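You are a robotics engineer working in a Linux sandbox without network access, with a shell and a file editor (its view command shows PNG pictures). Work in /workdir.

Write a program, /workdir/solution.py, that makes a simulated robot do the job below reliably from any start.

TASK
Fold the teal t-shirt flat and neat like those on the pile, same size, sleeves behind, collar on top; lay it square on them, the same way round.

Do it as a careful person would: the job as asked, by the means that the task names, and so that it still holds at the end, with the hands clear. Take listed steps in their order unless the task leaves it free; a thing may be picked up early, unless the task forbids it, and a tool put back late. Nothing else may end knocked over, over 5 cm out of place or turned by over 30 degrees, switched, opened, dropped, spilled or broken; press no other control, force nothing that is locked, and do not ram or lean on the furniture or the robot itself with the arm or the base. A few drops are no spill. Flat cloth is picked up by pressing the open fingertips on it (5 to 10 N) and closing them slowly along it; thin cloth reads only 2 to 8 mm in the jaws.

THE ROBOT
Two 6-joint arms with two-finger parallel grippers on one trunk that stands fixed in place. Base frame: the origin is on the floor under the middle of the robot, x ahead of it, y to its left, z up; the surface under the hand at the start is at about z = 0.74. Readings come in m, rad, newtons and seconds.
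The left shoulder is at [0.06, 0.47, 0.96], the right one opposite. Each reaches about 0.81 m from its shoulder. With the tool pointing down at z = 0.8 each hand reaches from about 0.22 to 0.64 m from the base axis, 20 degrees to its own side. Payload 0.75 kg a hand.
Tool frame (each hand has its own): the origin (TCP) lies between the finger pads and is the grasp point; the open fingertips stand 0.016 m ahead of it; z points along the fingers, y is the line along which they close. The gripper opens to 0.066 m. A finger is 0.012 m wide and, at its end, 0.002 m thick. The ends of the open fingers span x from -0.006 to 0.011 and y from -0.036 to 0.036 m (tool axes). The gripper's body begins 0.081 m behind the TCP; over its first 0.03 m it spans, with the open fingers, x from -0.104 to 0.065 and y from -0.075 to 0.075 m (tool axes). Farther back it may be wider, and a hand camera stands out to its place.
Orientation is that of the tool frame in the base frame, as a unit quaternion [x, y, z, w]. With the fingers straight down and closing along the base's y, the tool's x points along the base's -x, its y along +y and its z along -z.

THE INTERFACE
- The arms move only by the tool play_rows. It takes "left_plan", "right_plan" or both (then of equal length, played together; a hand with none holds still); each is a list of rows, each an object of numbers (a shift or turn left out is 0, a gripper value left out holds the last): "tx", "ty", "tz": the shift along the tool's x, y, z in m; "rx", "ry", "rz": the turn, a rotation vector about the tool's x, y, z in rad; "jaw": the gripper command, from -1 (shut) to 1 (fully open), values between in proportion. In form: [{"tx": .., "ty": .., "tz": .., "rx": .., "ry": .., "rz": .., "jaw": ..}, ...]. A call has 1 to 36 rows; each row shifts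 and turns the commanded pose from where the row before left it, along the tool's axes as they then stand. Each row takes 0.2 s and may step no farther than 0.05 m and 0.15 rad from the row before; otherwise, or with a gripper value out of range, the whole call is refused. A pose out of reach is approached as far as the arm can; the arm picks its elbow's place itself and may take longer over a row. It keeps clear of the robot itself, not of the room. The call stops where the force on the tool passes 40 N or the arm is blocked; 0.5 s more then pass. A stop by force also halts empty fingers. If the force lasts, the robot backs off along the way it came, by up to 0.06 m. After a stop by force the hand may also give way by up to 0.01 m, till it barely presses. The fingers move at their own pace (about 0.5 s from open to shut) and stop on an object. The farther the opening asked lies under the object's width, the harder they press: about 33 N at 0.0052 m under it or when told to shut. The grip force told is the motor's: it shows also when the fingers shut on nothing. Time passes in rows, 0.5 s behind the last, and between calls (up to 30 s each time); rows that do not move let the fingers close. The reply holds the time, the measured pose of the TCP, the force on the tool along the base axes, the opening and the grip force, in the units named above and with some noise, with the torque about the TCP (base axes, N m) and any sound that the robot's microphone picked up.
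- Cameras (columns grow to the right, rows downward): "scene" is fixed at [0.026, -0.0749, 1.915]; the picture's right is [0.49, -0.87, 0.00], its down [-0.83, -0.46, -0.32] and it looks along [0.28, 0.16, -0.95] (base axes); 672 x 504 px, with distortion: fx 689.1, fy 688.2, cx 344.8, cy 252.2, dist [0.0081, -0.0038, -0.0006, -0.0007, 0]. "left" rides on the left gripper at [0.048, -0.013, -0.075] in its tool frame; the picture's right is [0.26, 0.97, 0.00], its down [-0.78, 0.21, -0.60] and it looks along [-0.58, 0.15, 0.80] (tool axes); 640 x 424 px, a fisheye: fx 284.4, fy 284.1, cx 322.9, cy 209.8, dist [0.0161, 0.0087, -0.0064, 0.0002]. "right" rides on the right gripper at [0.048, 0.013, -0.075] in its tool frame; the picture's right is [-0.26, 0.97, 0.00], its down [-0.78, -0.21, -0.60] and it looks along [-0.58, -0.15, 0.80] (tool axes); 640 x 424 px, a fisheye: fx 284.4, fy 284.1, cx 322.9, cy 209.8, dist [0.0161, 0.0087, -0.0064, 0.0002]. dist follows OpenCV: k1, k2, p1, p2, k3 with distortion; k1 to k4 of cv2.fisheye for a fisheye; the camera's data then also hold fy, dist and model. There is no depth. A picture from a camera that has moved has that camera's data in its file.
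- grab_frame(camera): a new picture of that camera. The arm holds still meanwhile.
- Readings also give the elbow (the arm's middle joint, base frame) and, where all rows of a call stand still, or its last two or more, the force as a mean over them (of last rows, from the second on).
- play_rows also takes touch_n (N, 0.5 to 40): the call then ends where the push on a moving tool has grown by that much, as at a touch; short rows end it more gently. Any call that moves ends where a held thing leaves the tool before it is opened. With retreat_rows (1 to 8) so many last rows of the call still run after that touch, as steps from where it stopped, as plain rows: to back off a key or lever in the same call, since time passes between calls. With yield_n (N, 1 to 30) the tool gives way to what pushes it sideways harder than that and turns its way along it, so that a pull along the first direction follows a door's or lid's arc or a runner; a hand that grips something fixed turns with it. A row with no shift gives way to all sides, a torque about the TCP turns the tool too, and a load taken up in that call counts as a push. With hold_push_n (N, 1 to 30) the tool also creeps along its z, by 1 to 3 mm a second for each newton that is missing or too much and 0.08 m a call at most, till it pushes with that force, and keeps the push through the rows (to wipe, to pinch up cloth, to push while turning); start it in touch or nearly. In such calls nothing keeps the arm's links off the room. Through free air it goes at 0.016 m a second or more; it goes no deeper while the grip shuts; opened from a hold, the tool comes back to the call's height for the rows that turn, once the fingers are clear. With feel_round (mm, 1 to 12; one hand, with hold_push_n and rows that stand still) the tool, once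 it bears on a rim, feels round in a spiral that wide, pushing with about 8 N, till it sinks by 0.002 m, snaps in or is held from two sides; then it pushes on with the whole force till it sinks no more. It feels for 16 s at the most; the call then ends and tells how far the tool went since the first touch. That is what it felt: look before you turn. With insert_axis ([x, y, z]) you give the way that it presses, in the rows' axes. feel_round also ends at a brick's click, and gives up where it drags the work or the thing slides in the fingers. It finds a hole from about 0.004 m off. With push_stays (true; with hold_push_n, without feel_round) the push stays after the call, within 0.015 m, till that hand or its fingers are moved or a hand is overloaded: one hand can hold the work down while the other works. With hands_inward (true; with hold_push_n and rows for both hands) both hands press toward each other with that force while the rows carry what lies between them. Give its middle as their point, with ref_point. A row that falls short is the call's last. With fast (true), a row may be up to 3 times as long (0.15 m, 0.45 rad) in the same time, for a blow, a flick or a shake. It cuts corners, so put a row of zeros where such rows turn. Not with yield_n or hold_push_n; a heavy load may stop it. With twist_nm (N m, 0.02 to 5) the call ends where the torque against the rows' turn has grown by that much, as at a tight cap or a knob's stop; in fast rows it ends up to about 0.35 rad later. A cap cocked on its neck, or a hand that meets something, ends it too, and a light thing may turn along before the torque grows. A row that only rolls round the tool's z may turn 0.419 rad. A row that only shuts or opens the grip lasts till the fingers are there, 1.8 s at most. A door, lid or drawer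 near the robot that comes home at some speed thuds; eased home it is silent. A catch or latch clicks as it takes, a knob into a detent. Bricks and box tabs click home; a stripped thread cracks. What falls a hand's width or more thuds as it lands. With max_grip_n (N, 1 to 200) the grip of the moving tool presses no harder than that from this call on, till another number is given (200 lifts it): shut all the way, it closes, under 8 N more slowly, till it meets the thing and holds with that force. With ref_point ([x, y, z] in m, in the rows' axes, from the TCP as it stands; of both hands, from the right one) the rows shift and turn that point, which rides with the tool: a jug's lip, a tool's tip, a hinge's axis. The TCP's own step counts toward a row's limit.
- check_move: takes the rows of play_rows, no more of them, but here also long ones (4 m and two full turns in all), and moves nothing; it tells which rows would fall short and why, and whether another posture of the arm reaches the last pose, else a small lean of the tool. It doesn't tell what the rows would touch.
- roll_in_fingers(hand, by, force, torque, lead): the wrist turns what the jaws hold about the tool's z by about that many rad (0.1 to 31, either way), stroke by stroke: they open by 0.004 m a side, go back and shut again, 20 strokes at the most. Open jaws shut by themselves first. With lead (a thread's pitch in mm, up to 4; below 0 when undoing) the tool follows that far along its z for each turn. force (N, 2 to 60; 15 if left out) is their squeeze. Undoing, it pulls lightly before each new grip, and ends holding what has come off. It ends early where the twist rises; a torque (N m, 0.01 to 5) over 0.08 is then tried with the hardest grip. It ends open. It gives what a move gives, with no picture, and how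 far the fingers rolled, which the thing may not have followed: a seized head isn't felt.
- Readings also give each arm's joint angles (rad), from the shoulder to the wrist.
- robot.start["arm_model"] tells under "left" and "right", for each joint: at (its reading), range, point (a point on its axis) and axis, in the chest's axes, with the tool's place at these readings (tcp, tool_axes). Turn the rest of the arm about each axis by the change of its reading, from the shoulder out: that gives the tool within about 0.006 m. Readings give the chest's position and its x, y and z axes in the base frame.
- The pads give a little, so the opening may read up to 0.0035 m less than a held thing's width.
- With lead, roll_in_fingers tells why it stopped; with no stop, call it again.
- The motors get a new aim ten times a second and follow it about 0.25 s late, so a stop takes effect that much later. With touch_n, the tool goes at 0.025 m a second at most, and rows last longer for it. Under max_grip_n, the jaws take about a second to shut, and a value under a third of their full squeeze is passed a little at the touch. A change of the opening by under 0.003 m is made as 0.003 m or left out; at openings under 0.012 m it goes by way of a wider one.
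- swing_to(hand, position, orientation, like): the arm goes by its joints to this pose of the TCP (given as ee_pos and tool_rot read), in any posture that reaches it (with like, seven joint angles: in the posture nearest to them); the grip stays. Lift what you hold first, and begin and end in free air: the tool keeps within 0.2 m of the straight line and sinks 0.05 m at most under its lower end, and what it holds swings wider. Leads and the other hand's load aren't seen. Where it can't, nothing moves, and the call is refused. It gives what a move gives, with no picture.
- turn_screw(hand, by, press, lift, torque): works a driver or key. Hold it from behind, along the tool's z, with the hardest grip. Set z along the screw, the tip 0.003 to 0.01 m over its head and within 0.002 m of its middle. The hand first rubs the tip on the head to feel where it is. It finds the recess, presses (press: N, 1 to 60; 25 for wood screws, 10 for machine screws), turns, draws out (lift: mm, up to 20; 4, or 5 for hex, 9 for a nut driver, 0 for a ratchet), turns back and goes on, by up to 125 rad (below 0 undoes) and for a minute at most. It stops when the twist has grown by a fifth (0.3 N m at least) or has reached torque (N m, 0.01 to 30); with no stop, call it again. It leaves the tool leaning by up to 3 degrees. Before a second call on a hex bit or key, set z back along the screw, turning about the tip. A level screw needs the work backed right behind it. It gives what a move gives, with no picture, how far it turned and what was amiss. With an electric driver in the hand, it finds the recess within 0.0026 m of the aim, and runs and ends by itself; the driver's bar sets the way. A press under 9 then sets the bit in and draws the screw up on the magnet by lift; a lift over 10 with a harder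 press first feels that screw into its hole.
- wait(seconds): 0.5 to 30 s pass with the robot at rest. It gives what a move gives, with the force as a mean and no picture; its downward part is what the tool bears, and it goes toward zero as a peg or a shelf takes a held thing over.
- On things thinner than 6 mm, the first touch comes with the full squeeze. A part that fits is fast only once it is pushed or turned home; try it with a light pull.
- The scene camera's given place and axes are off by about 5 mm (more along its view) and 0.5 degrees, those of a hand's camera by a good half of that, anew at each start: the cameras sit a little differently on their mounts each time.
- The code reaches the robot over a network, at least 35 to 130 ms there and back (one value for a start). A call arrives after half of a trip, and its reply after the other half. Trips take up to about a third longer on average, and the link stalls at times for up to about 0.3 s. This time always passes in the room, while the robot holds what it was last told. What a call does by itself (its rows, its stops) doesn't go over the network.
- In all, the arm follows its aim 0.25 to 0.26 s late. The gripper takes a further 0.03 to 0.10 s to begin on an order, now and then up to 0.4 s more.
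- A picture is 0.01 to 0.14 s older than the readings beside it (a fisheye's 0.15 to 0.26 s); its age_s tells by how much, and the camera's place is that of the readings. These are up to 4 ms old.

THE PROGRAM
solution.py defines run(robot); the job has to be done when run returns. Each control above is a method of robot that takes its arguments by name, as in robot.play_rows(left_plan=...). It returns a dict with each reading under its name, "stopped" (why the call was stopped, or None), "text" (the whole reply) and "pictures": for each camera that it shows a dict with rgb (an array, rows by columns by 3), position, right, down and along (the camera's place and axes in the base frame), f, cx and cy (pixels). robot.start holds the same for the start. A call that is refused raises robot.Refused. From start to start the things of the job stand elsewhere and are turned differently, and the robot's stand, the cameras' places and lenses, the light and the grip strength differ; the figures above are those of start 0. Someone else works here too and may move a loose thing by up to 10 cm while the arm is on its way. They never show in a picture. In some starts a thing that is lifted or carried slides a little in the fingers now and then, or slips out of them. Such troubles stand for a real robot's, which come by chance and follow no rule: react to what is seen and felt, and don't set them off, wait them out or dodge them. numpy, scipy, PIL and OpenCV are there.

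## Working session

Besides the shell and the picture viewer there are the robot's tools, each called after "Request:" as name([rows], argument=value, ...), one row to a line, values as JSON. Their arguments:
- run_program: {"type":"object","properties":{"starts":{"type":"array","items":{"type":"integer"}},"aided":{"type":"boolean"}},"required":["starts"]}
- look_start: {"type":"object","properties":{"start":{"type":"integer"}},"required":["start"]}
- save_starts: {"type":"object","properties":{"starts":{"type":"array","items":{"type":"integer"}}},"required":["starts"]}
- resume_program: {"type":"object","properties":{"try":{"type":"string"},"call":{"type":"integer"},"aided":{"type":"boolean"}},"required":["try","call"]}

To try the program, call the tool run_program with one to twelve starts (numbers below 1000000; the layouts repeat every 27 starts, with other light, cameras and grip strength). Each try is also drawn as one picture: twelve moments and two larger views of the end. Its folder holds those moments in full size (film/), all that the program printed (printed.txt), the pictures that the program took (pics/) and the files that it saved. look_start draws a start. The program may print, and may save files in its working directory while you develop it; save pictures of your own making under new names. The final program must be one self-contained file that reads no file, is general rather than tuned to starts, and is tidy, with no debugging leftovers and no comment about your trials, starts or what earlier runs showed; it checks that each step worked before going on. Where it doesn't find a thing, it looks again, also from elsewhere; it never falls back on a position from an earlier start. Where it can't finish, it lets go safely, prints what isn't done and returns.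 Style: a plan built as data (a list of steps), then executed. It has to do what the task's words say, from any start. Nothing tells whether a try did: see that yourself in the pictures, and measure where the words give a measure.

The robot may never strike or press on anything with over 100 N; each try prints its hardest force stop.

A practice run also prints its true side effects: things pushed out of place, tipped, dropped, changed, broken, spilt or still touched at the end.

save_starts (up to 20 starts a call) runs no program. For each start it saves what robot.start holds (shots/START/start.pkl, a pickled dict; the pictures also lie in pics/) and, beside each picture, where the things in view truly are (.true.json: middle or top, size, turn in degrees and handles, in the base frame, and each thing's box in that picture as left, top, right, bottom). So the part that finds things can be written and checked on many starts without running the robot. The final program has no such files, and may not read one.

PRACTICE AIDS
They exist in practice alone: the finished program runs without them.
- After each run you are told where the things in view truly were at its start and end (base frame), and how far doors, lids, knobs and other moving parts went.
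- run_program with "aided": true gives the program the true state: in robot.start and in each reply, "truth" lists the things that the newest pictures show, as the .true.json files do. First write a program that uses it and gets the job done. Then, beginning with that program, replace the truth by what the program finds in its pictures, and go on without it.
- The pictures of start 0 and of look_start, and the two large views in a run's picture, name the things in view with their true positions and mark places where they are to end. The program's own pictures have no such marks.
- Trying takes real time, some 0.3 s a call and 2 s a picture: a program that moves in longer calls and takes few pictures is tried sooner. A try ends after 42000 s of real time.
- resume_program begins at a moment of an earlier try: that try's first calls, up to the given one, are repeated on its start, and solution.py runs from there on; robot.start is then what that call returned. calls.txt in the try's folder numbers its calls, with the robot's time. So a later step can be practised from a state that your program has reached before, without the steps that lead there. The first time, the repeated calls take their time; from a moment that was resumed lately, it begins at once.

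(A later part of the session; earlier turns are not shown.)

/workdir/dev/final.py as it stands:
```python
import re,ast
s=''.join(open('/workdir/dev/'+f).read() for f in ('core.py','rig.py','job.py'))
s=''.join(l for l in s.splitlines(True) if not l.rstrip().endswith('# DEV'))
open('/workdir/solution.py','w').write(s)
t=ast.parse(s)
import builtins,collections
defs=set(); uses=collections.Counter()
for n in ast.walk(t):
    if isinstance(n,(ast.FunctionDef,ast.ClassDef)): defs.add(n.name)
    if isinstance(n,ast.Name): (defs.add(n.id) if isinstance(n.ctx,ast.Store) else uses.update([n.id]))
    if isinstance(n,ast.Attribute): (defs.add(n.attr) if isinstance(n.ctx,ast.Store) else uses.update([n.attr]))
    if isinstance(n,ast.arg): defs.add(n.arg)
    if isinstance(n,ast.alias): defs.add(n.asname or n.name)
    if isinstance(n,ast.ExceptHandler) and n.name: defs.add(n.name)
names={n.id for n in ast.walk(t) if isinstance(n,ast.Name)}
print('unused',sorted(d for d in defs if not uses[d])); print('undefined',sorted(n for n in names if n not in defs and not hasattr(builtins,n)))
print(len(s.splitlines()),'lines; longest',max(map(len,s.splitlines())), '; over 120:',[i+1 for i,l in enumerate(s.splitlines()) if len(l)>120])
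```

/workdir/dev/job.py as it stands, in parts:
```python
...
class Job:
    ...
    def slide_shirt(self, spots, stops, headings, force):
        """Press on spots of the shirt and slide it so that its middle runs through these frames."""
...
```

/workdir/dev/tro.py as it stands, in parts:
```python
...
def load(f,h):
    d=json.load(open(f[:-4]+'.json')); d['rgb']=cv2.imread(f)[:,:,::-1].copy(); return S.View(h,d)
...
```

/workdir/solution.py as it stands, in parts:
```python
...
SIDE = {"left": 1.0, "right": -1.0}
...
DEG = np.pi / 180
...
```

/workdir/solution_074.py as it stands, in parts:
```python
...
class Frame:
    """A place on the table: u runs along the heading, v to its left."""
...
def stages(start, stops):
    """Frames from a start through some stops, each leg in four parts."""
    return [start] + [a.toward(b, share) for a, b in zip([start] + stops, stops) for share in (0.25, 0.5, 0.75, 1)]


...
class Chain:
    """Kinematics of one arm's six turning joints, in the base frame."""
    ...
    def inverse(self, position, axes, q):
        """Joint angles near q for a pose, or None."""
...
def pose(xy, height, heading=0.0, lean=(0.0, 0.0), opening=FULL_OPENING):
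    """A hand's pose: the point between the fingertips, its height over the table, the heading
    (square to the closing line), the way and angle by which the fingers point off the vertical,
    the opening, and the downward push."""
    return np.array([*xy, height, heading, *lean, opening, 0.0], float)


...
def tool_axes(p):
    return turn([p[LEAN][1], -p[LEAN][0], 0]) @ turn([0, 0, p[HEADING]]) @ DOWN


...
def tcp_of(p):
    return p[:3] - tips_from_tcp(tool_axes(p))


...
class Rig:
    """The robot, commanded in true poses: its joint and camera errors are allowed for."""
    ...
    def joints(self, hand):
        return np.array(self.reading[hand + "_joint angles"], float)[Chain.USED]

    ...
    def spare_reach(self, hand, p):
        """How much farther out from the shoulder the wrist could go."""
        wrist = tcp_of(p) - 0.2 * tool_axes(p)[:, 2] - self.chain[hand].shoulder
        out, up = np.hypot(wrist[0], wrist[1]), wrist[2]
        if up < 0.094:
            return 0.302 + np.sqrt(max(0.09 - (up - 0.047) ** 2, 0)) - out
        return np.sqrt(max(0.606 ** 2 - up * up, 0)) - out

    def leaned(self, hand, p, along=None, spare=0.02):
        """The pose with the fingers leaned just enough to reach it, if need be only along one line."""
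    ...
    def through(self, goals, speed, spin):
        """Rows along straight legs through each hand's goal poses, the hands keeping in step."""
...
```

```bash
cd /workdir; cat > dev/tr.py <<'E'
import pickle,numpy as np,importlib.util
spec=importlib.util.spec_from_file_location('sol','/workdir/solution_074.py'); S=importlib.util.module_from_spec(spec); spec.loader.exec_module(S)
class R: start=pickle.load(open('/workdir/shots/1018/start.pkl','rb'))
D=S.DEG; print(np.degrees(np.array(R.start['arm_model']['left']['range'])[S.Chain.USED]).round(0).tolist())
for over,off in ((0,-25),(6,-25),(6,-28),(6,-31)):
  for h0 in (-186,-174):
    rig=S.Rig(R); start=S.Frame(0.38,0,h0*D)
    way=S.stages(start,[S.Frame(0.45,0.08,h0*D),S.Frame(0.45,0.08,over*D),S.Frame(0.6,0.01,over*D)])
    path=[S.pose(f.origin,0.006,f.heading+off*D) for f in way]; path=[rig.leaned('left',p,p[3]) for p in path]
    q=rig.joints('left'); Q=[]
    for p in rig.through({'left':path},0.07,0.55)['left']:
        q=rig.chain['left'].inverse(S.tcp_of(p),S.tool_axes(p),q); Q.append(q)
    Q=np.degrees(Q); print(over,off,h0,'lean %.1f spare %.3f'%(np.linalg.norm(path[-1][4:6])/D,rig.spare_reach('left',path[-1])),Q.min(0).round(0),Q.max(0).round(0))
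E
python3 dev/tr.py; grep -n -A14 "def turn_round" dev/job.py; grep -n -A12 "def hover_over_shirt" dev/job.py
```

```text
[[-175.0, 175.0], [-104.0, 70.0], [2.0, 178.0], [-175.0, 175.0], [-105.0, 126.0], [-175.0, 175.0]]
0 -25 -186 lean 45.0 spare 0.021 [  42.   10.   47.  -35.   24. -166.] [56. 64. 92.  0. 78. 47.]
0 -25 -174 lean 45.0 spare 0.021 [  42.   10.   47.  -35.   24. -154.] [56. 64. 92.  0. 78. 47.]
6 -25 -186 lean 48.0 spare 0.019 [  42.   10.   48.  -49.   27. -166.] [56. 64. 92.  0. 78. 65.]
6 -25 -174 lean 48.0 spare 0.019 [  42.   10.   48.  -49.   27. -154.] [56. 64. 92.  0. 78. 65.]
6 -28 -186 lean 46.5 spare 0.020 [  42.   10.   46.  -43.   25. -169.] [56. 64. 92.  0. 78. 56.]
6 -28 -174 lean 46.5 spare 0.020 [  42.   10.   46.  -43.   25. -157.] [56. 64. 92.  0. 78. 56.]
6 -31 -186 lean 45.0 spare 0.021 [  42.   10.   47.  -35.   24. -172.] [56. 64. 92.  0. 79. 47.]
6 -31 -174 lean 45.0 spare 0.021 [  42.   10.   47.  -35.   24. -160.] [56. 64. 92.  0. 78. 47.]
556:    def turn_round(self):
557-        """Turn the folded shirt so that its collar lies away from the robot, and slide it out."""
558-        hand = OTHER[self.pile_hand]
559-        goal = Frame(PACKET_X, SIDE[hand] * 0.01, 0)
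560-        for _ in range(3):
561-            if self.middle().lies_at(goal, 0.02, 7 * DEG):
562-                probe(self, 'round')  # DEV
563-                return
564-            heading = self.frame.heading
565-            turning = [Frame(0.45, SIDE[hand] * 0.08, a) for a in (heading, 0)] if abs(heading) > 30 * DEG else []
566-            self.slide_shirt({hand: (0, 0)}, turning + [goal], {hand: -SIDE[hand] * 25 * DEG}, 5.0)
567-        raise Trouble("the folded shirt does not slide into place")
568-
569-    def before_shirt(self):
570-        """The place for the pile in line with the folded shirt, between it and the robot."""
141:    def hover_over_shirt(self, goals):
142-        """Hover, and see that the shirt, and the pile if next to it, still lie as measured; gives the shirt's edges."""
143-        views = self.hover(goals)
144-        if self.pile.lies_at(self.before_shirt(), 0.05, np.pi) and (self.pile_drift(views) or 0) > 0.035:
145-            raise Trouble("the pile is not where it was")
146-        points = self.shirt_edges(views)
147-        shift, met = self.shift_at(np.mean([p[XY] for p in goals.values()], 0), points, 0.25, 0.03)
148-        still = np.sum(np.abs(outside_by(shirt_shape(self.shirt), points)[0]) < 0.008)
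149-        say('hover', still, met, len(points), (shift * 1000).round(1))  # DEV
150-        if still < max(12, 0.7 * met):
151-            raise Trouble("the shirt is not where it was")
152-        return points
153-
```

```bash
cd /workdir/dev; cp job.py job_v16.py; python3 - <<'E'
p='/workdir/dev/job.py'
s=open(p).read()
a='''            turning = [Frame(0.45, SIDE[hand] * 0.08, a) for a in (heading, 0)] if abs(heading) > 30 * DEG else []
            self.slide_shirt({hand: (0, 0)}, turning + [goal], {hand: -SIDE[hand] * 25 * DEG}, 5.0)
'''
b='''            beyond = Frame(*goal.origin, -heading / 36)   # cloth turns a little less than the hand on it
            turning = [Frame(0.45, SIDE[hand] * 0.08, a) for a in (heading, beyond.heading) if abs(heading) > 30 * DEG]
            self.slide_shirt({hand: (0, 0)}, turning + [beyond], {hand: -SIDE[hand] * 26 * DEG}, 5.0)
'''
assert s.count(a)==1; open(p,'w').write(s.replace(a,b))
E
python3 final.py; diff ../solution_074.py ../solution.py; cp ../solution.py ../solution_077.py
```

```text
unused ['_', '__init__', 'run']
undefined []
1274 lines; longest 120 ; over 120: []
1136,1137c1136,1138
<             turning = [Frame(0.45, SIDE[hand] * 0.08, a) for a in (heading, 0)] if abs(heading) > 30 * DEG else []
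<             self.slide_shirt({hand: (0, 0)}, turning + [goal], {hand: -SIDE[hand] * 25 * DEG}, 5.0)
---
>             beyond = Frame(*goal.origin, -heading / 36)   # cloth turns a little less than the hand on it
>             turning = [Frame(0.45, SIDE[hand] * 0.08, a) for a in (heading, beyond.heading) if abs(heading) > 30 * DEG]
>             self.slide_shirt({hand: (0, 0)}, turning + [beyond], {hand: -SIDE[hand] * 26 * DEG}, 5.0)
```

Request:
run_program(starts=[1036,1037,1038,1039,1040,1041,1042,1043,1044,1045,1046,1047], aided=false)

```text
start 1036: the program ran to its end; ended at 501 s after 329 calls; force stops 0; side effects: none; picture: runs/077_start1036/film.png
truly, at the start (base frame, m): teal t-shirt middle [0.436, -0.061, 0.742], its own corners (two of the hem, then the upper outer ends) [[0.22, -0.129, 0.742], [0.308, 0.125, 0.745], [0.587, 0.108, 0.743], [0.451, -0.288, 0.743]], the middle of its top edge [0.588, -0.114, 0.742], 100% lying open; folded teal t-shirt middle [0.412, -0.413, 0.77], turned -101.0 degrees; folded teal t-shirt middle [0.406, -0.428, 0.75], turned -104.0 degrees
truly, at the end (base frame, m): teal t-shirt middle [0.407, -0.422, 0.793], its own corners (two of the hem, then the upper outer ends) [[0.49, -0.407, 0.79], [0.468, -0.478, 0.795], [0.45, -0.449, 0.785], [0.432, -0.456, 0.799]], the middle of its top edge [0.491, -0.431, 0.787], 28% lying open; folded teal t-shirt middle [0.404, -0.418, 0.77], turned -103.0 degrees; folded teal t-shirt middle [0.408, -0.432, 0.75], turned -103.0 degrees
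The shirt lies folded on the pile.

start 1037: the program ran to its end; ended at 480 s after 297 calls; force stops 0; side effects: none; picture: runs/077_start1037/film.png
truly, at the start (base frame, m): teal t-shirt middle [0.49, -0.061, 0.742], its own corners (two of the hem, then the upper outer ends) [[0.304, -0.19, 0.742], [0.312, 0.079, 0.745], [0.584, 0.145, 0.743], [0.571, -0.273, 0.743]], the middle of its top edge [0.65, -0.066, 0.742], 100% lying open; folded teal t-shirt middle [0.376, -0.403, 0.77], turned -88.0 degrees; folded teal t-shirt middle [0.374, -0.411, 0.75], turned -90.0 degrees
truly, at the end (base frame, m): teal t-shirt middle [0.373, -0.409, 0.792], its own corners (two of the hem, then the upper outer ends) [[0.438, -0.361, 0.79], [0.434, -0.447, 0.795], [0.418, -0.398, 0.785], [0.412, -0.432, 0.796]], the middle of its top edge [0.461, -0.41, 0.782], 30% lying open; folded teal t-shirt middle [0.377, -0.408, 0.77], turned -91.0 degrees; folded teal t-shirt middle [0.374, -0.412, 0.75], turned -91.0 degrees
The shirt lies folded on the pile.

start 1038: the program ran to its end; ended at 501 s after 330 calls; force stops 0; side effects: none; picture: runs/077_start1038/film.png
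truly, at the start (base frame, m): teal t-shirt middle [0.427, 0.051, 0.742], its own corners (two of the hem, then the upper outer ends) [[0.263, -0.105, 0.742], [0.229, 0.162, 0.745], [0.487, 0.27, 0.743], [0.54, -0.145, 0.743]], the middle of its top edge [0.586, 0.071, 0.742], 100% lying open; folded teal t-shirt middle [0.509, -0.287, 0.77], turned -121.0 degrees; folded teal t-shirt middle [0.501, -0.292, 0.75], turned -124.0 degrees
truly, at the end (base frame, m): teal t-shirt middle [0.507, -0.286, 0.791], its own corners (two of the hem, then the upper outer ends) [[0.582, -0.284, 0.792], [0.558, -0.338, 0.791], [0.558, -0.298, 0.785], [0.53, -0.334, 0.795]], the middle of its top edge [0.579, -0.321, 0.78], 29% lying open; folded teal t-shirt middle [0.496, -0.275, 0.77], turned -114.0 degrees; folded teal t-shirt middle [0.503, -0.294, 0.75], turned -112.0 degrees
The shirt lies folded on the pile.

start 1039: the program ran to its end; ended at 503 s after 319 calls; force stops 0; side effects: none; picture: runs/077_start1039/film.png
truly, at the start (base frame, m): teal t-shirt middle [0.446, -0.059, 0.742], its own corners (two of the hem, then the upper outer ends) [[0.281, -0.215, 0.742], [0.248, 0.052, 0.745], [0.507, 0.16, 0.743], [0.558, -0.255, 0.743]], the middle of its top edge [0.605, -0.039, 0.742], 100% lying open; folded teal t-shirt middle [0.508, -0.481, 0.77], turned -85.0 degrees; folded teal t-shirt middle [0.508, -0.488, 0.75], turned -88.0 degrees
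truly, at the end (base frame, m): teal t-shirt middle [0.502, -0.491, 0.793], its own corners (two of the hem, then the upper outer ends) [[0.567, -0.476, 0.789], [0.577, -0.516, 0.793], [0.544, -0.458, 0.792], [0.544, -0.522, 0.802]], the middle of its top edge [0.584, -0.481, 0.788], 27% lying open; folded teal t-shirt middle [0.505, -0.49, 0.77], turned -83.0 degrees; folded teal t-shirt middle [0.505, -0.49, 0.75], turned -82.0 degrees
The shirt lies folded on the pile.

start 1040: the program ran to its end; ended at 484 s after 314 calls; force stops 0; side effects: none; picture: runs/077_start1040/film.png
truly, at the start (base frame, m): teal t-shirt middle [0.497, 0.073, 0.742], its own corners (two of the hem, then the upper outer ends) [[0.332, -0.082, 0.742], [0.3, 0.185, 0.745], [0.559, 0.292, 0.743], [0.609, -0.124, 0.743]], the middle of its top edge [0.656, 0.093, 0.742], 100% lying open; folded teal t-shirt middle [0.507, -0.236, 0.77], turned -67.0 degrees; folded teal t-shirt middle [0.507, -0.239, 0.75], turned -70.0 degrees
truly, at the end (base frame, m): teal t-shirt middle [0.509, -0.245, 0.793], its own corners (two of the hem, then the upper outer ends) [[0.559, -0.179, 0.79], [0.579, -0.252, 0.795], [0.561, -0.237, 0.788], [0.553, -0.25, 0.803]], the middle of its top edge [0.584, -0.204, 0.783], 29% lying open; folded teal t-shirt middle [0.512, -0.24, 0.77], turned -66.0 degrees; folded teal t-shirt middle [0.511, -0.241, 0.75], turned -66.0 degrees
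The shirt lies folded on the pile.

start 1041: the program ran to its end; ended at 506 s after 334 calls; force stops 0; side effects: none; picture: runs/077_start1041/film.png
truly, at the start (base frame, m): teal t-shirt middle [0.522, 0.103, 0.742], its own corners (two of the hem, then the upper outer ends) [[0.31, 0.026, 0.742], [0.386, 0.284, 0.745], [0.666, 0.279, 0.743], [0.547, -0.122, 0.743]], the middle of its top edge [0.677, 0.057, 0.742], 100% lying open; folded teal t-shirt middle [0.449, -0.253, 0.77], turned -98.0 degrees; folded teal t-shirt middle [0.444, -0.268, 0.75], turned -101.0 degrees
truly, at the end (base frame, m): teal t-shirt middle [0.429, -0.26, 0.794], its own corners (two of the hem, then the upper outer ends) [[0.506, -0.254, 0.791], [0.505, -0.277, 0.791], [0.454, -0.286, 0.79], [0.452, -0.288, 0.809]], the middle of its top edge [0.509, -0.26, 0.794], 27% lying open; folded teal t-shirt middle [0.438, -0.258, 0.77], turned -96.0 degrees; folded teal t-shirt middle [0.434, -0.267, 0.75], turned -95.0 degrees
The shirt lies folded on the pile.

start 1042: the program ran to its end; ended at 482 s after 314 calls; force stops 0; side effects: none; picture: runs/077_start1042/film.png
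truly, at the start (base frame, m): teal t-shirt middle [0.444, 0.004, 0.742], its own corners (two of the hem, then the upper outer ends) [[0.252, -0.118, 0.742], [0.272, 0.151, 0.745], [0.546, 0.206, 0.743], [0.516, -0.211, 0.743]], the middle of its top edge [0.604, -0.008, 0.742], 100% lying open; folded teal t-shirt middle [0.426, -0.334, 0.77], turned -64.0 degrees; folded teal t-shirt middle [0.427, -0.338, 0.75], turned -66.0 degrees
truly, at the end (base frame, m): teal t-shirt middle [0.42, -0.341, 0.793], its own corners (two of the hem, then the upper outer ends) [[0.458, -0.288, 0.798], [0.499, -0.339, 0.793], [0.477, -0.365, 0.789], [0.424, -0.308, 0.791]], the middle of its top edge [0.495, -0.296, 0.782], 29% lying open; folded teal t-shirt middle [0.426, -0.338, 0.77], turned -62.0 degrees; folded teal t-shirt middle [0.425, -0.342, 0.75], turned -61.0 degrees
The shirt lies folded on the pile.

start 1043: the program ran to its end; ended at 354 s after 252 calls; force stops 0; side effects: none; picture: runs/077_start1043/film.png
truly, at the start (base frame, m): teal t-shirt middle [0.403, 0.013, 0.742], its own corners (two of the hem, then the upper outer ends) [[0.243, -0.148, 0.742], [0.202, 0.118, 0.745], [0.457, 0.234, 0.743], [0.522, -0.18, 0.743]], the middle of its top edge [0.561, 0.038, 0.742], 100% lying open; folded teal t-shirt middle [0.451, -0.363, 0.77], turned -101.0 degrees; folded teal t-shirt middle [0.446, -0.378, 0.75], turned -103.0 degrees
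truly, at the end (base frame, m): teal t-shirt middle [0.425, 0.0, 0.747], its own corners (two of the hem, then the upper outer ends) [[0.266, -0.017, 0.754], [0.262, 0.041, 0.756], [0.516, -0.05, 0.755], [0.509, 0.035, 0.753]], the middle of its top edge [0.58, 0.007, 0.742], 51% lying open; folded teal t-shirt middle [0.458, -0.379, 0.77], turned -102.0 degrees; folded teal t-shirt middle [0.452, -0.394, 0.75], turned -105.0 degrees
Trying to fold the shirt in half: the shirt is not where it was.
Trying to fold the shirt in half: the shirt is not where it was.
Trying to fold the shirt in half: the shirt is not where it was.
Trying to fold the shirt in half: the shirt is not where it was.
Not done: fold the shirt in half; turn it the pile's way round; bring the pile up to it; lay it on the pile; have it lie square; leave the shirt lying square.

start 1044: the program ran to its end; ended at 500 s after 314 calls; force stops 0; side effects: none; picture: runs/077_start1044/film.png
truly, at the start (base frame, m): teal t-shirt middle [0.399, 0.023, 0.742], its own corners (two of the hem, then the upper outer ends) [[0.234, -0.132, 0.742], [0.202, 0.135, 0.745], [0.46, 0.242, 0.743], [0.511, -0.173, 0.743]], the middle of its top edge [0.558, 0.043, 0.742], 100% lying open; folded teal t-shirt middle [0.328, -0.321, 0.77], turned -83.0 degrees; folded teal t-shirt middle [0.328, -0.326, 0.75], turned -86.0 degrees
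truly, at the end (base frame, m): teal t-shirt middle [0.321, -0.327, 0.792], its own corners (two of the hem, then the upper outer ends) [[0.378, -0.29, 0.795], [0.389, -0.357, 0.79], [0.381, -0.311, 0.792], [0.368, -0.342, 0.796]], the middle of its top edge [0.411, -0.324, 0.781], 30% lying open; folded teal t-shirt middle [0.325, -0.327, 0.77], turned -89.0 degrees; folded teal t-shirt middle [0.323, -0.328, 0.75], turned -88.0 degrees
The shirt lies folded on the pile.

start 1045: the program ran to its end; ended at 481 s after 314 calls; force stops 0; side effects: none; picture: runs/077_start1045/film.png
truly, at the start (base frame, m): teal t-shirt middle [0.426, 0.073, 0.742], its own corners (two of the hem, then the upper outer ends) [[0.24, -0.057, 0.742], [0.247, 0.212, 0.745], [0.519, 0.28, 0.743], [0.508, -0.139, 0.743]], the middle of its top edge [0.586, 0.069, 0.742], 100% lying open; folded teal t-shirt middle [0.351, -0.272, 0.77], turned -86.0 degrees; folded teal t-shirt middle [0.35, -0.279, 0.75], turned -88.0 degrees
truly, at the end (base frame, m): teal t-shirt middle [0.353, -0.278, 0.794], its own corners (two of the hem, then the upper outer ends) [[0.417, -0.251, 0.789], [0.415, -0.298, 0.79], [0.403, -0.278, 0.788], [0.387, -0.259, 0.786]], the middle of its top edge [0.439, -0.28, 0.787], 28% lying open; folded teal t-shirt middle [0.355, -0.279, 0.77], turned -91.0 degrees; folded teal t-shirt middle [0.352, -0.284, 0.75], turned -91.0 degrees
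The shirt lies folded on the pile.

start 1046: the program ran to its end; ended at 501 s after 314 calls; force stops 0; side effects: none; picture: runs/077_start1046/film.png
truly, at the start (base frame, m): teal t-shirt middle [0.442, 0.04, 0.742], its own corners (two of the hem, then the upper outer ends) [[0.306, -0.141, 0.742], [0.23, 0.117, 0.745], [0.467, 0.265, 0.743], [0.586, -0.136, 0.743]], the middle of its top edge [0.597, 0.086, 0.742], 100% lying open; folded teal t-shirt middle [0.366, -0.314, 0.77], turned -88.0 degrees; folded teal t-shirt middle [0.363, -0.323, 0.75], turned -91.0 degrees
truly, at the end (base frame, m): teal t-shirt middle [0.356, -0.319, 0.793], its own corners (two of the hem, then the upper outer ends) [[0.423, -0.291, 0.793], [0.417, -0.345, 0.793], [0.4, -0.317, 0.785], [0.411, -0.335, 0.8]], the middle of its top edge [0.442, -0.318, 0.782], 29% lying open; folded teal t-shirt middle [0.356, -0.32, 0.77], turned -88.0 degrees; folded teal t-shirt middle [0.356, -0.322, 0.75], turned -87.0 degrees
The shirt lies folded on the pile.

start 1047: the program ran to its end; ended at 552 s after 364 calls; force stops 0; side effects: none; picture: runs/077_start1047/film.png
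truly, at the start (base frame, m): teal t-shirt middle [0.453, 0.015, 0.742], its own corners (two of the hem, then the upper outer ends) [[0.277, -0.128, 0.742], [0.264, 0.141, 0.745], [0.53, 0.228, 0.743], [0.55, -0.19, 0.743]], the middle of its top edge [0.613, 0.023, 0.742], 100% lying open; folded teal t-shirt middle [0.457, -0.418, 0.77], turned -117.0 degrees; folded teal t-shirt middle [0.45, -0.426, 0.75], turned -119.0 degrees
truly, at the end (base frame, m): teal t-shirt middle [0.431, -0.417, 0.793], its own corners (two of the hem, then the upper outer ends) [[0.506, -0.424, 0.787], [0.485, -0.46, 0.791], [0.483, -0.435, 0.789], [0.455, -0.42, 0.785]], the middle of its top edge [0.5, -0.46, 0.785], 29% lying open; folded teal t-shirt middle [0.434, -0.406, 0.77], turned -113.0 degrees; folded teal t-shirt middle [0.427, -0.415, 0.75], turned -114.0 degrees
Trying to leave the shirt lying square: the shirt does not lie square on the pile.
Trying to leave the shirt lying square: the shirt does not lie square on the pile.
Trying to leave the shirt lying square: the shirt does not lie square on the pile.
Trying to leave the shirt lying square: the shirt does not lie square on the pile.
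Not done: leave the shirt lying square.
```

```bash
cd /workdir/runs; python3 ../dev/fin.py $(ls -d 077_start* | grep -v 1043); ls 077_start1043/pics/*.png | sort -t/ -k3 -n | sed 's/.*\///' | tail -45 | tr '\n' ' '; echo; ls 077_start1047/pics/*.png | sort -t/ -k3 -n | sed 's/.*\///' | tail -45 | tr '\n' ' '; python3 ../dev/vm.py 5 $(ls 077_start1043/pics/*.png | sort -t/ -k3 -n | tail -35 | head -25)
```

```text
077_start1036 [0.182 0.158]
077_start1037 [0.187 0.176]
077_start1038 [0.185 0.162]
077_start1039 [0.182 0.164]
077_start1040 [0.181 0.163]
077_start1041 [0.18  0.158]
077_start1042 [0.182 0.171]
077_start1044 [0.185 0.168]
077_start1045 [0.192 0.16 ]
077_start1046 [0.183 0.164]
077_start1047 [0.184 0.177]
119_right.png 121_scene.png 124_left.png 126_right.png 135_scene.png 137_left.png 139_right.png 146_left.png 150_right.png 152_scene.png 155_left.png 157_right.png 165_scene.png 167_left.png 169_right.png 176_left.png 179_right.png 182_scene.png 185_left.png 196_left.png 199_right.png 202_scene.png 205_left.png 207_right.png 215_right.png 218_right.png 221_left.png 225_right.png 227_scene.png 230_left.png 232_right.png 240_right.png 243_right.png 246_left.png 249_right.png 252_scene.png 255_left.png 257_right.png 264_right.png 268_right.png 271_left.png 274_right.png 276_scene.png 279_left.png 281_right.png 
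214_left.png 226_left.png 230_right.png 232_scene.png 235_right.png 238_right.png 241_right.png 252_right.png 256_right.png 260_left.png 262_right.png 272_left.png 274_right.png 277_left.png 279_right.png 286_right.png 289_right.png 292_right.png 298_left.png 305_right.png 309_right.png 313_right.png 320_right.png 324_right.png 328_right.png 335_right.png 339_right.png 342_right.png 345_right.png 348_right.png 353_right.png 356_right.png 360_right.png 363_right.png 366_right.png 371_right.png 374_right.png 377_right.png 381_right.png 384_right.png 389_right.png 392_right.png 395_right.png 398_right.png 402_right.png 
```

View /workdir/pics/f.png

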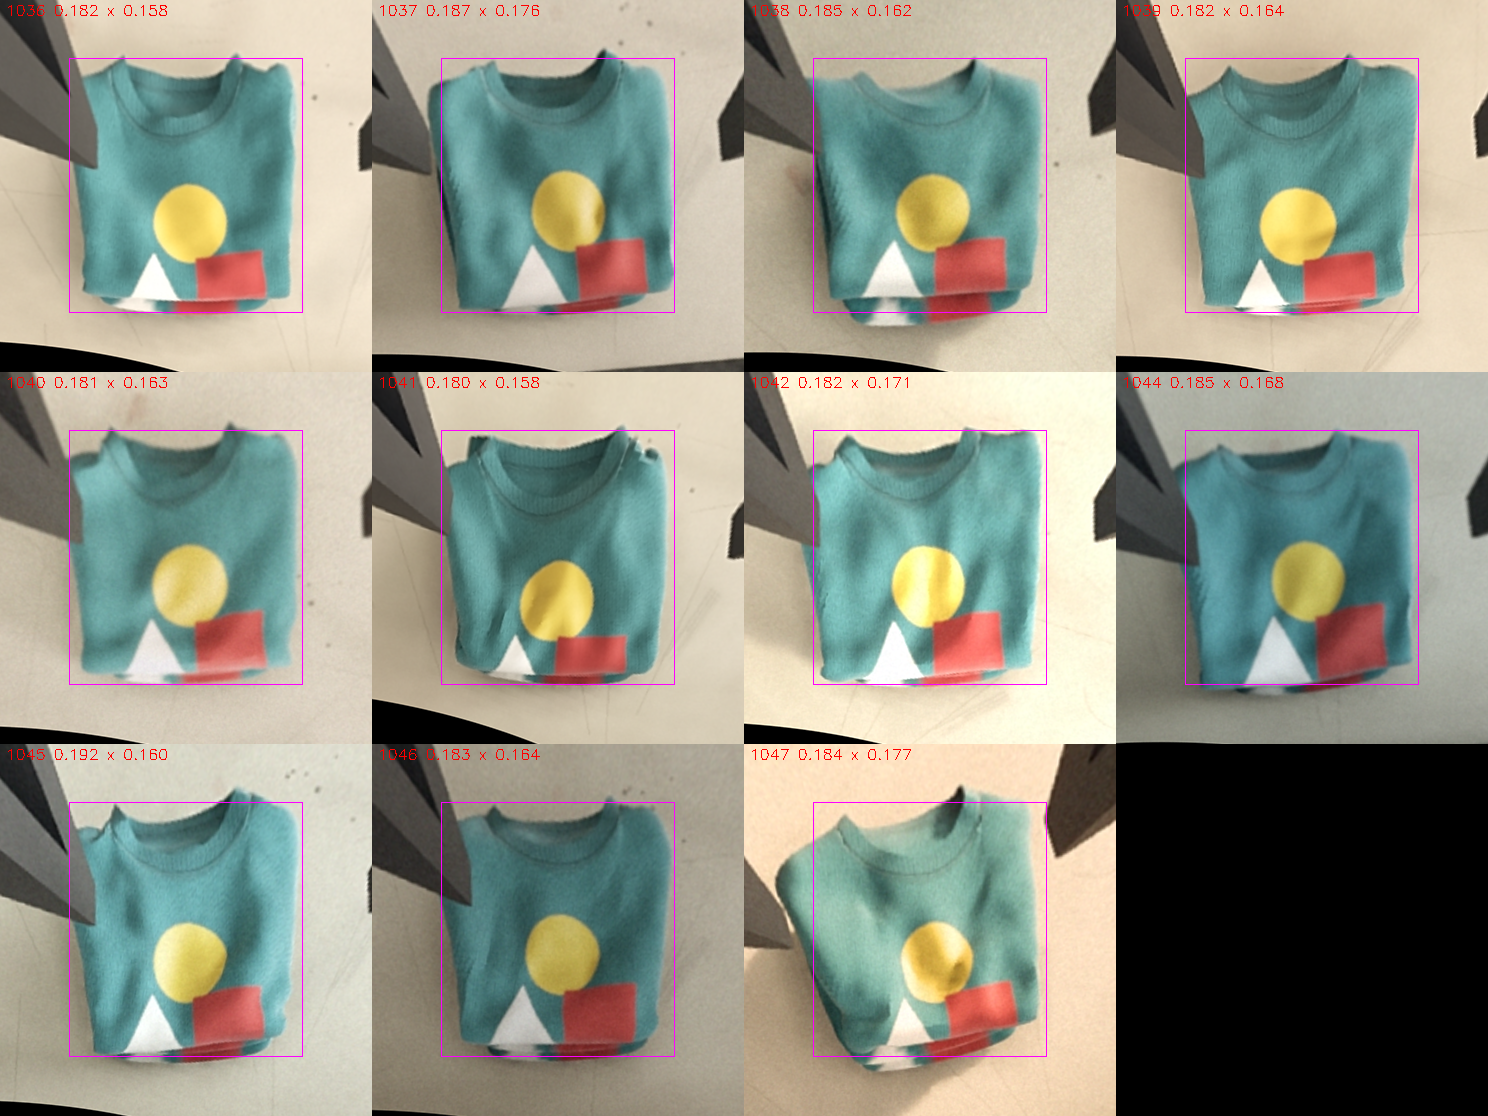

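View /workdir/pics/m.png

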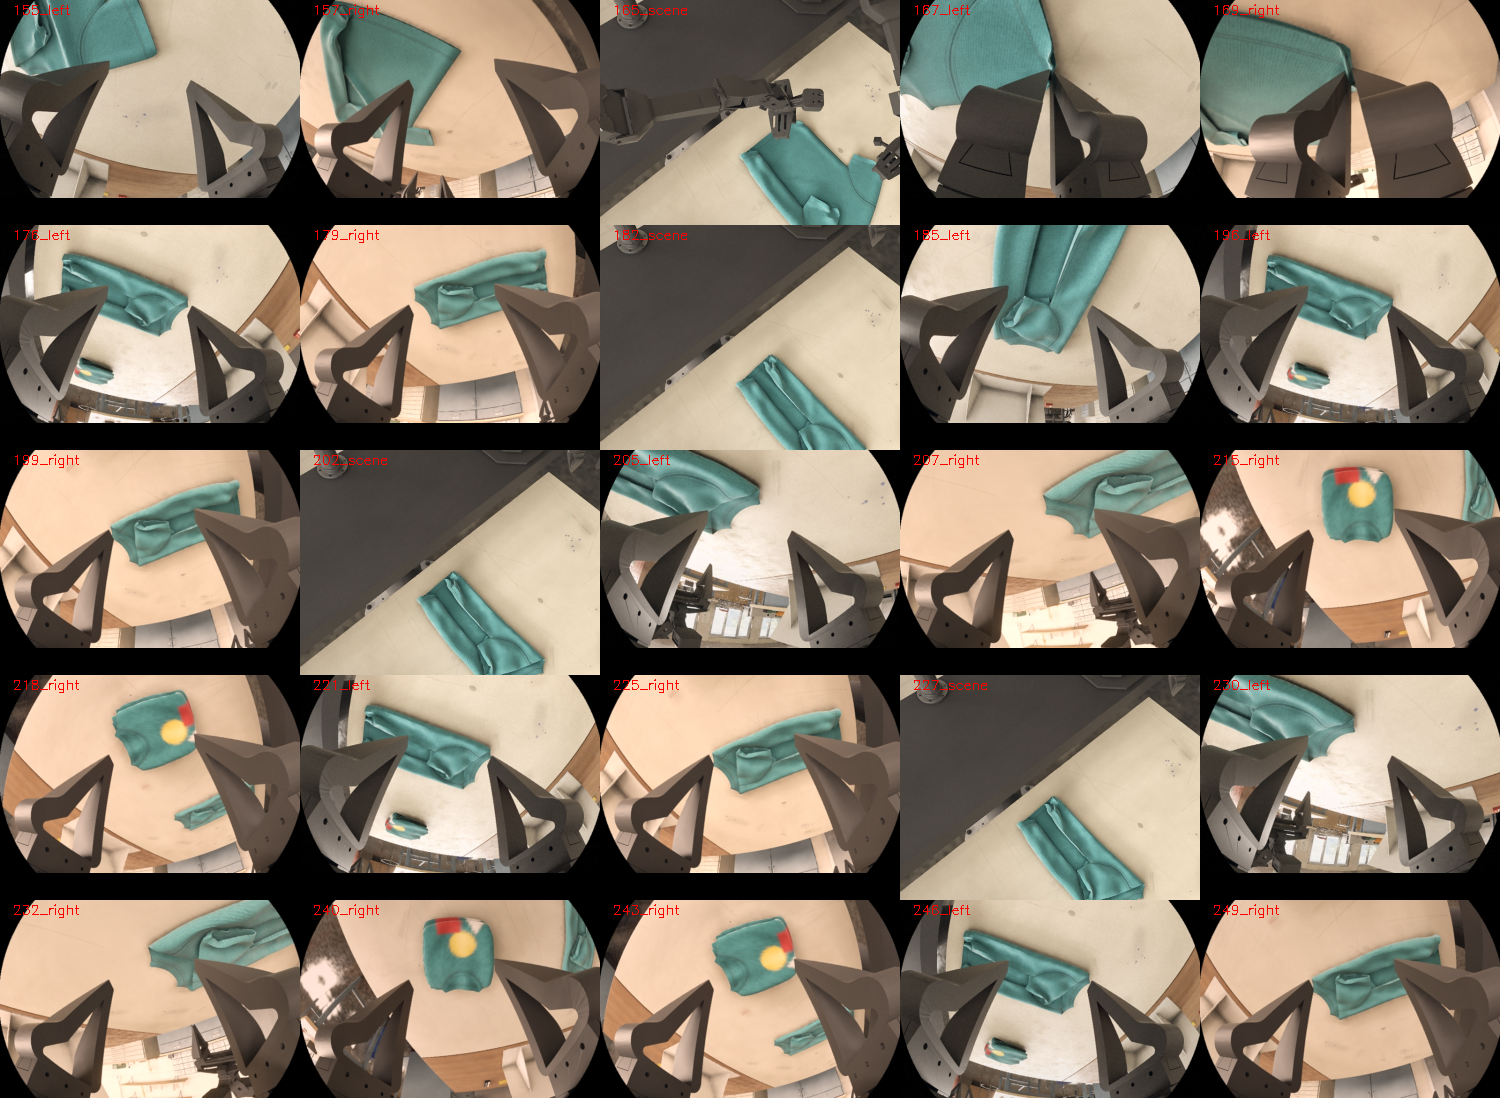

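```bash
cd /workdir; ls; ls runs | tail -30; wc -l dev/core.py dev/rig.py dev/job.py solution.py
```

```text
__pycache__
dev
pics
runs
shots
solution.py
solution_069.py
solution_074.py
solution_077.py
start0
074_start1018
074_start1019
074_start1020
074_start1021
074_start1022
074_start1023
076_start1024
076_start1025
076_start1026
076_start1027
076_start1028
076_start1029
076_start1030
076_start1031
076_start1032
076_start1033
076_start1034
076_start1035
077_start1036
077_start1037
077_start1038
077_start1039
077_start1040
077_start1041
077_start1042
077_start1043
077_start1044
077_start1045
077_start1046
077_start1047
   263 dev/core.py
   342 dev/rig.py
   717 dev/job.py
  1274 solution.py
  2596 total
```

```bash
cd /workdir; cat dev/core.py
```

```text
"""Fold the teal t-shirt and lay it square on the pile.

The sides are folded over the back and the shoulders onto the hem. Both hands have to reach the
pile to lay the shirt on it, so the pile is slid in front of the robot and then pushed back to
its place. PLAN, at the end of the file, lists the steps.
"""
import itertools

import numpy as np
import cv2
from scipy.spatial.transform import Rotation

HANDS = ("left", "right")
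SIDE = {"left": 1.0, "right": -1.0}
OTHER = {"left": "right", "right": "left"}
TABLE = 0.74            # height of the table top
CLOTH = TABLE + 0.003   # height of the edge of a flat garment
PILE_HEIGHT = 0.04
PILE_SIZE = np.array([0.178, 0.163])
STACK_HEIGHT = 0.068    # of the pile with the shirt on it
PILE_EDGE = TABLE + PILE_HEIGHT - 0.01   # height at which the pile's outline is seen
TIP = 0.016             # the fingertips stand this far ahead of the TCP
FULL_OPENING = 0.066
DEG = np.pi / 180


def mirrored(half):
    return np.array(half + [(u, -v) for u, v in half[::-1]])


# Outlines as (toward the collar, sideways): the open t-shirt from its hem, a folded one from its middle.
SHIRT = mirrored([(0.0, 0.1345), (0.2065, 0.1345), (0.1905, 0.173), (0.264, 0.2175), (0.2915, 0.175),
                  (0.3215, 0.115), (0.3465, 0.058), (0.357, 0.046), (0.3465, 0.025), (0.343, 0.008)])
FOLDED = mirrored([(-0.085, 0.055), (-0.07, 0.069), (0.0, 0.076), (0.062, 0.077), (0.074, 0.052),
                   (0.085, 0.041), (0.076, 0.02)])
DISC = np.array([-0.038, 0.013])   # the yellow disc of the print on a folded shirt


# ---------------------------------------------------------------- geometry

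def turn(vector):
    """Rotation matrix of a rotation vector."""
    return cv2.Rodrigues(np.asarray(vector, float))[0]


def turn_of(matrix):
    """Rotation vector of a rotation matrix."""
    return Rotation.from_matrix(matrix).as_rotvec()


def unit(angle):
    return np.array([np.cos(angle), np.sin(angle)])


class Frame:
    """A place on the table: u runs along the heading, v to its left."""

    def __init__(self, x, y, heading):
        self.origin, self.heading = np.array([x, y], float), float(heading)
        self.axes = np.array([unit(heading), unit(heading + np.pi / 2)])

    def to_base(self, points):
        return self.origin + np.asarray(points, float) @ self.axes

    def to_own(self, points):
        return (np.asarray(points, float) - self.origin) @ self.axes.T

    def numbers(self):
        return np.r_[self.origin, self.heading]

    def toward(self, other, share):
        return Frame(*(self.numbers() + share * (other.numbers() - self.numbers())))

    def lies_at(self, other, distance, angle):
        return np.linalg.norm(self.origin - other.origin) < distance and abs(self.heading - other.heading) < angle

    def off(self, other):
        """About how far the edges of a folded shirt in this frame lie from those of one in the other."""
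        return np.hypot(np.linalg.norm(self.origin - other.origin), 0.1 * (self.heading - other.heading))

    def grid(self, half_length, half_width, step):
        """Points of the table around the origin, by rows and columns."""
        u, v = np.arange(-half_length, half_length, step), np.arange(-half_width, half_width, step)
        return self.to_base(np.stack(np.meshgrid(u, v, indexing="ij"), -1))


def stages(start, stops):
    """Frames from a start through some stops, each leg in four parts."""
    return [start] + [a.toward(b, share) for a, b in zip([start] + stops, stops) for share in (0.25, 0.5, 0.75, 1)]


def outside_by(polygon, points):
    """Signed distance of points from a clockwise polygon (positive outside), and its gradient."""
    points, sides = np.reshape(points, (-1, 2)), np.roll(polygon, -1, 0) - polygon
    rel = points[:, None] - polygon
    along = np.clip((rel * sides).sum(-1) / (sides * sides).sum(-1), 0, 1)
    off = rel - along[..., None] * sides
    nearest = (off * off).sum(-1).argmin(1)
    off, side = off[np.arange(len(points)), nearest], sides[nearest]
    sign = np.where(side[:, 0] * off[:, 1] > side[:, 1] * off[:, 0], 1.0, -1.0)
    distance = (np.linalg.norm(off, axis=1) + 1e-9) * sign
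    return distance, off / distance[:, None]


# ---------------------------------------------------------------- arms

class Chain:
    """Kinematics of one arm's six turning joints, in the base frame."""
    USED = [0, 1, 3, 4, 5, 6]

    def __init__(self, model, chest):
        self.at = np.array(model["at"])[self.USED]
        self.points = np.array(model["point"])[self.USED] + chest
        axes = np.array(model["axis"])[self.USED]
        self.axes = axes / np.linalg.norm(axes, axis=1, keepdims=True)
        self.tcp = np.array(model["tcp"]) + chest
        self.tool = Rotation.from_matrix(np.array(model["tool_axes"]).T).as_matrix()
        self.shoulder = self.points[1]

    def solve(self, q):
        """TCP, tool axes and Jacobian at these joint angles."""
        rot, shift, axes, points = np.eye(3), np.zeros(3), [], []
        for axis, point, angle in zip(self.axes, self.points, q - self.at):
            axes.append(rot @ axis)
            points.append(rot @ point + shift)
            rot = rot @ turn(axis * angle)
            shift = points[-1] - rot @ point
        tcp, axes = rot @ self.tcp + shift, np.array(axes)
        return tcp, rot @ self.tool, np.hstack([np.cross(axes, tcp - np.array(points)), axes]).T

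    def forward(self, q):
        return self.solve(q)[:2]

    def inverse(self, position, axes, q):
        """Joint angles near q for a pose, or None."""
        q = np.array(q, float)
        for _ in range(30):
            tcp, rot, jacobian = self.solve(q)
            error = np.r_[position - tcp, turn_of(axes @ rot.T)]
            if np.abs(error).max() < 1e-4:
                return q
            step = np.linalg.solve(jacobian.T @ jacobian + 1e-6 * np.eye(6), jacobian.T @ error)
            q += step * min(1.0, 0.4 / np.abs(step).max())
        return None


# ---------------------------------------------------------------- cameras

class View:
    """One picture with the place and axes (rows: right, down, along) of its camera."""

    def __init__(self, name, picture, joints=None):
        self.name, self.joints, self.rgb = name, joints, np.asarray(picture["rgb"])
        self.position = np.array(picture["position"], float)
        self.axes = Rotation.from_matrix([picture[k] for k in ("right", "down", "along")]).as_matrix()
        self.told = (self.position, self.axes)
        self.focal = np.array([picture["f"], picture.get("fy", picture["f"])])
        self.centre = np.array([picture["cx"], picture["cy"]])
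        self.dist = np.array(picture.get("dist", np.zeros(5)), float)
        self.fisheye = picture.get("model") == "fisheye"

    def _bend(self, angle):
        k, a2 = self.dist, angle * angle
        return 1 + a2 * (k[0] + a2 * (k[1] + a2 * (k[2] + a2 * k[3])))

    def _distort(self, xy):
        k, x, y = self.dist, xy[..., 0], xy[..., 1]
        r2 = x * x + y * y
        gain = 1 + r2 * (k[0] + r2 * (k[1] + r2 * k[4]))
        return np.stack([x * gain + 2 * k[2] * x * y + k[3] * (r2 + 2 * x * x),
                         y * gain + k[2] * (r2 + 2 * y * y) + 2 * k[3] * x * y], -1)

    def pixels(self, points):
        own = (np.asarray(points, float) - self.position) @ self.axes.T
        if self.fisheye:
            radius = np.linalg.norm(own[..., :2], axis=-1, keepdims=True) + 1e-9
            angle = np.minimum(np.arctan2(radius, own[..., 2:]), 1.6)
            flat = own[..., :2] * angle * self._bend(angle) / radius
        else:
            flat = self._distort(np.clip(own[..., :2] / np.maximum(own[..., 2:], 1e-3), -1.5, 1.5))
        return flat * self.focal + self.centre

    def rays(self, pixels):
        """Unit rays of pixels, in the camera's own axes."""
        seen = (np.asarray(pixels, float) - self.centre) / self.focal
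        if self.fisheye:
            radius = np.linalg.norm(seen, axis=-1, keepdims=True) + 1e-9
            angle = radius
            for _ in range(5):
                angle = radius / self._bend(angle)
            return np.concatenate([seen / radius * np.sin(angle), np.cos(angle)], -1)
        flat = seen
        for _ in range(5):
            flat = flat + seen - self._distort(flat)
        rays = np.concatenate([flat, np.ones_like(flat[..., :1])], -1)
        return rays / np.linalg.norm(rays, axis=-1, keepdims=True)


def shown_at(view, mask, grid, height):
    """What a mask of the picture holds at a grid of points on a level."""
    pixels = view.pixels(np.dstack([grid, np.full(grid.shape[:2], height)])).astype(np.float32)
    return cv2.remap(mask.astype(np.uint8), pixels[..., 0], pixels[..., 1], cv2.INTER_NEAREST) > 0


def meet_level(position, axes, rays, height):
    """Where a camera's rays meet a level plane, and how far off that is."""
    rays = rays @ axes
    reach = (height - position[2]) / np.minimum(rays[..., 2], -0.05)
    return position[:2] + reach[..., None] * rays[..., :2], reach


def colours(rgb):
    """Masks of a picture's teal cloth, the yellow and red of its print and the table; and its teal-ness."""
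    red, green, blue = cv2.GaussianBlur(rgb.astype(np.float32), (0, 0), 0.8).transpose(2, 0, 1)
    teal = (np.minimum(green, blue) - red > 0.14 * (np.maximum(green, blue) + 25)) & (blue < 1.3 * green)
    teal = cv2.morphologyEx(teal.astype(np.uint8), cv2.MORPH_OPEN, np.ones((3, 3))) > 0
    level = np.median(green[teal]) if teal.any() else 120.0
    bright = (green > 0.92 * level) | (green > 0.65 * level) & (red > 1.1 * blue)
    table = ~teal & bright & (blue > 0.55 * red) & (green > 0.75 * red)
    cast = np.median(blue[table] / green[table]) if table.any() else 0.88
    return {"teal": teal, "red": (red > 1.5 * green + 10) & (blue > 0.7 * green),
            "yellow": (blue < 0.86 * cast * green - 6) & (red > 0.9 * green) & (red < 1.3 * green),
            "table": table, "tealness": (green + blue) / 2 - red}


def cloth_edges(view, spacing=4):
    """Pixels (to a fraction) where cloth borders on bare table, and the way out from each."""
    seen = colours(view.rgb)
    beside = cv2.dilate(seen["teal"].astype(np.uint8), np.ones((41, 41))) > 0
    cloth = cv2.morphologyEx((seen["teal"] | seen["red"] & beside).astype(np.uint8), cv2.MORPH_CLOSE, np.ones((5, 5)))
    found, steps = [np.zeros((0, 4))], np.arange(-4.0, 7.1, 0.5)
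    for contour in cv2.findContours(cloth, cv2.RETR_EXTERNAL, cv2.CHAIN_APPROX_NONE)[0]:
        line = contour[:, 0].astype(np.float32)
        if len(line) < 60:
            continue
        ahead = np.roll(line, -4, 0) - np.roll(line, 4, 0)
        normal = np.c_[-ahead[:, 1], ahead[:, 0]] / (np.linalg.norm(ahead, axis=1, keepdims=True) + 1e-6)
        line, normal = line[::spacing], normal[::spacing]
        probes = (line[:, None] + steps[:, None] * normal[:, None]).astype(np.float32)
        profile, on_table, on_cloth = (
            cv2.remap(image.astype(np.float32), probes[..., 0], probes[..., 1], cv2.INTER_LINEAR)
            for image in (seen["tealness"], seen["table"], cloth))
        profile = np.abs(profile[:, :17] - profile[:, 15:18].mean(1, keepdims=True))
        within = np.clip(0.5 + (profile - profile[:, :3].mean(1, keepdims=True) / 2) / 12, 0, 1)
        offset = steps[0] - 0.25 + 0.5 * within.sum(1)
        good = (on_table[:, -6:].min(1) > 0.5) & (on_cloth[:, :3].min(1) > 0.5)
        found.append(np.c_[line + offset[:, None] * normal, normal][good])
    return np.hsplit(np.vstack(found), 2)


def edge_points(views, thickness=0.0, base=CLOTH):
    """Where on the table pictures show the outline of cloth of this thickness."""
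    found = []
    for view in views:
        pixels, normals = cloth_edges(view)
        points, along = (meet_level(view.position, view.axes, view.rays(p), base)[0]
                         for p in (pixels, pixels + normals[:, ::-1] * (1, -1)))
        out = (along - points)[:, ::-1] * (1, -1)
        out /= np.linalg.norm(out, axis=1, keepdims=True) + 1e-9
        slant = (points - view.position[:2]) / (view.position[2] - base)
        facing_away = (out * slant).sum(1, keepdims=True) > 0
        found.append(points - slant * thickness * np.where(facing_away, 0.85, 0.3))
    return np.vstack(found)
```

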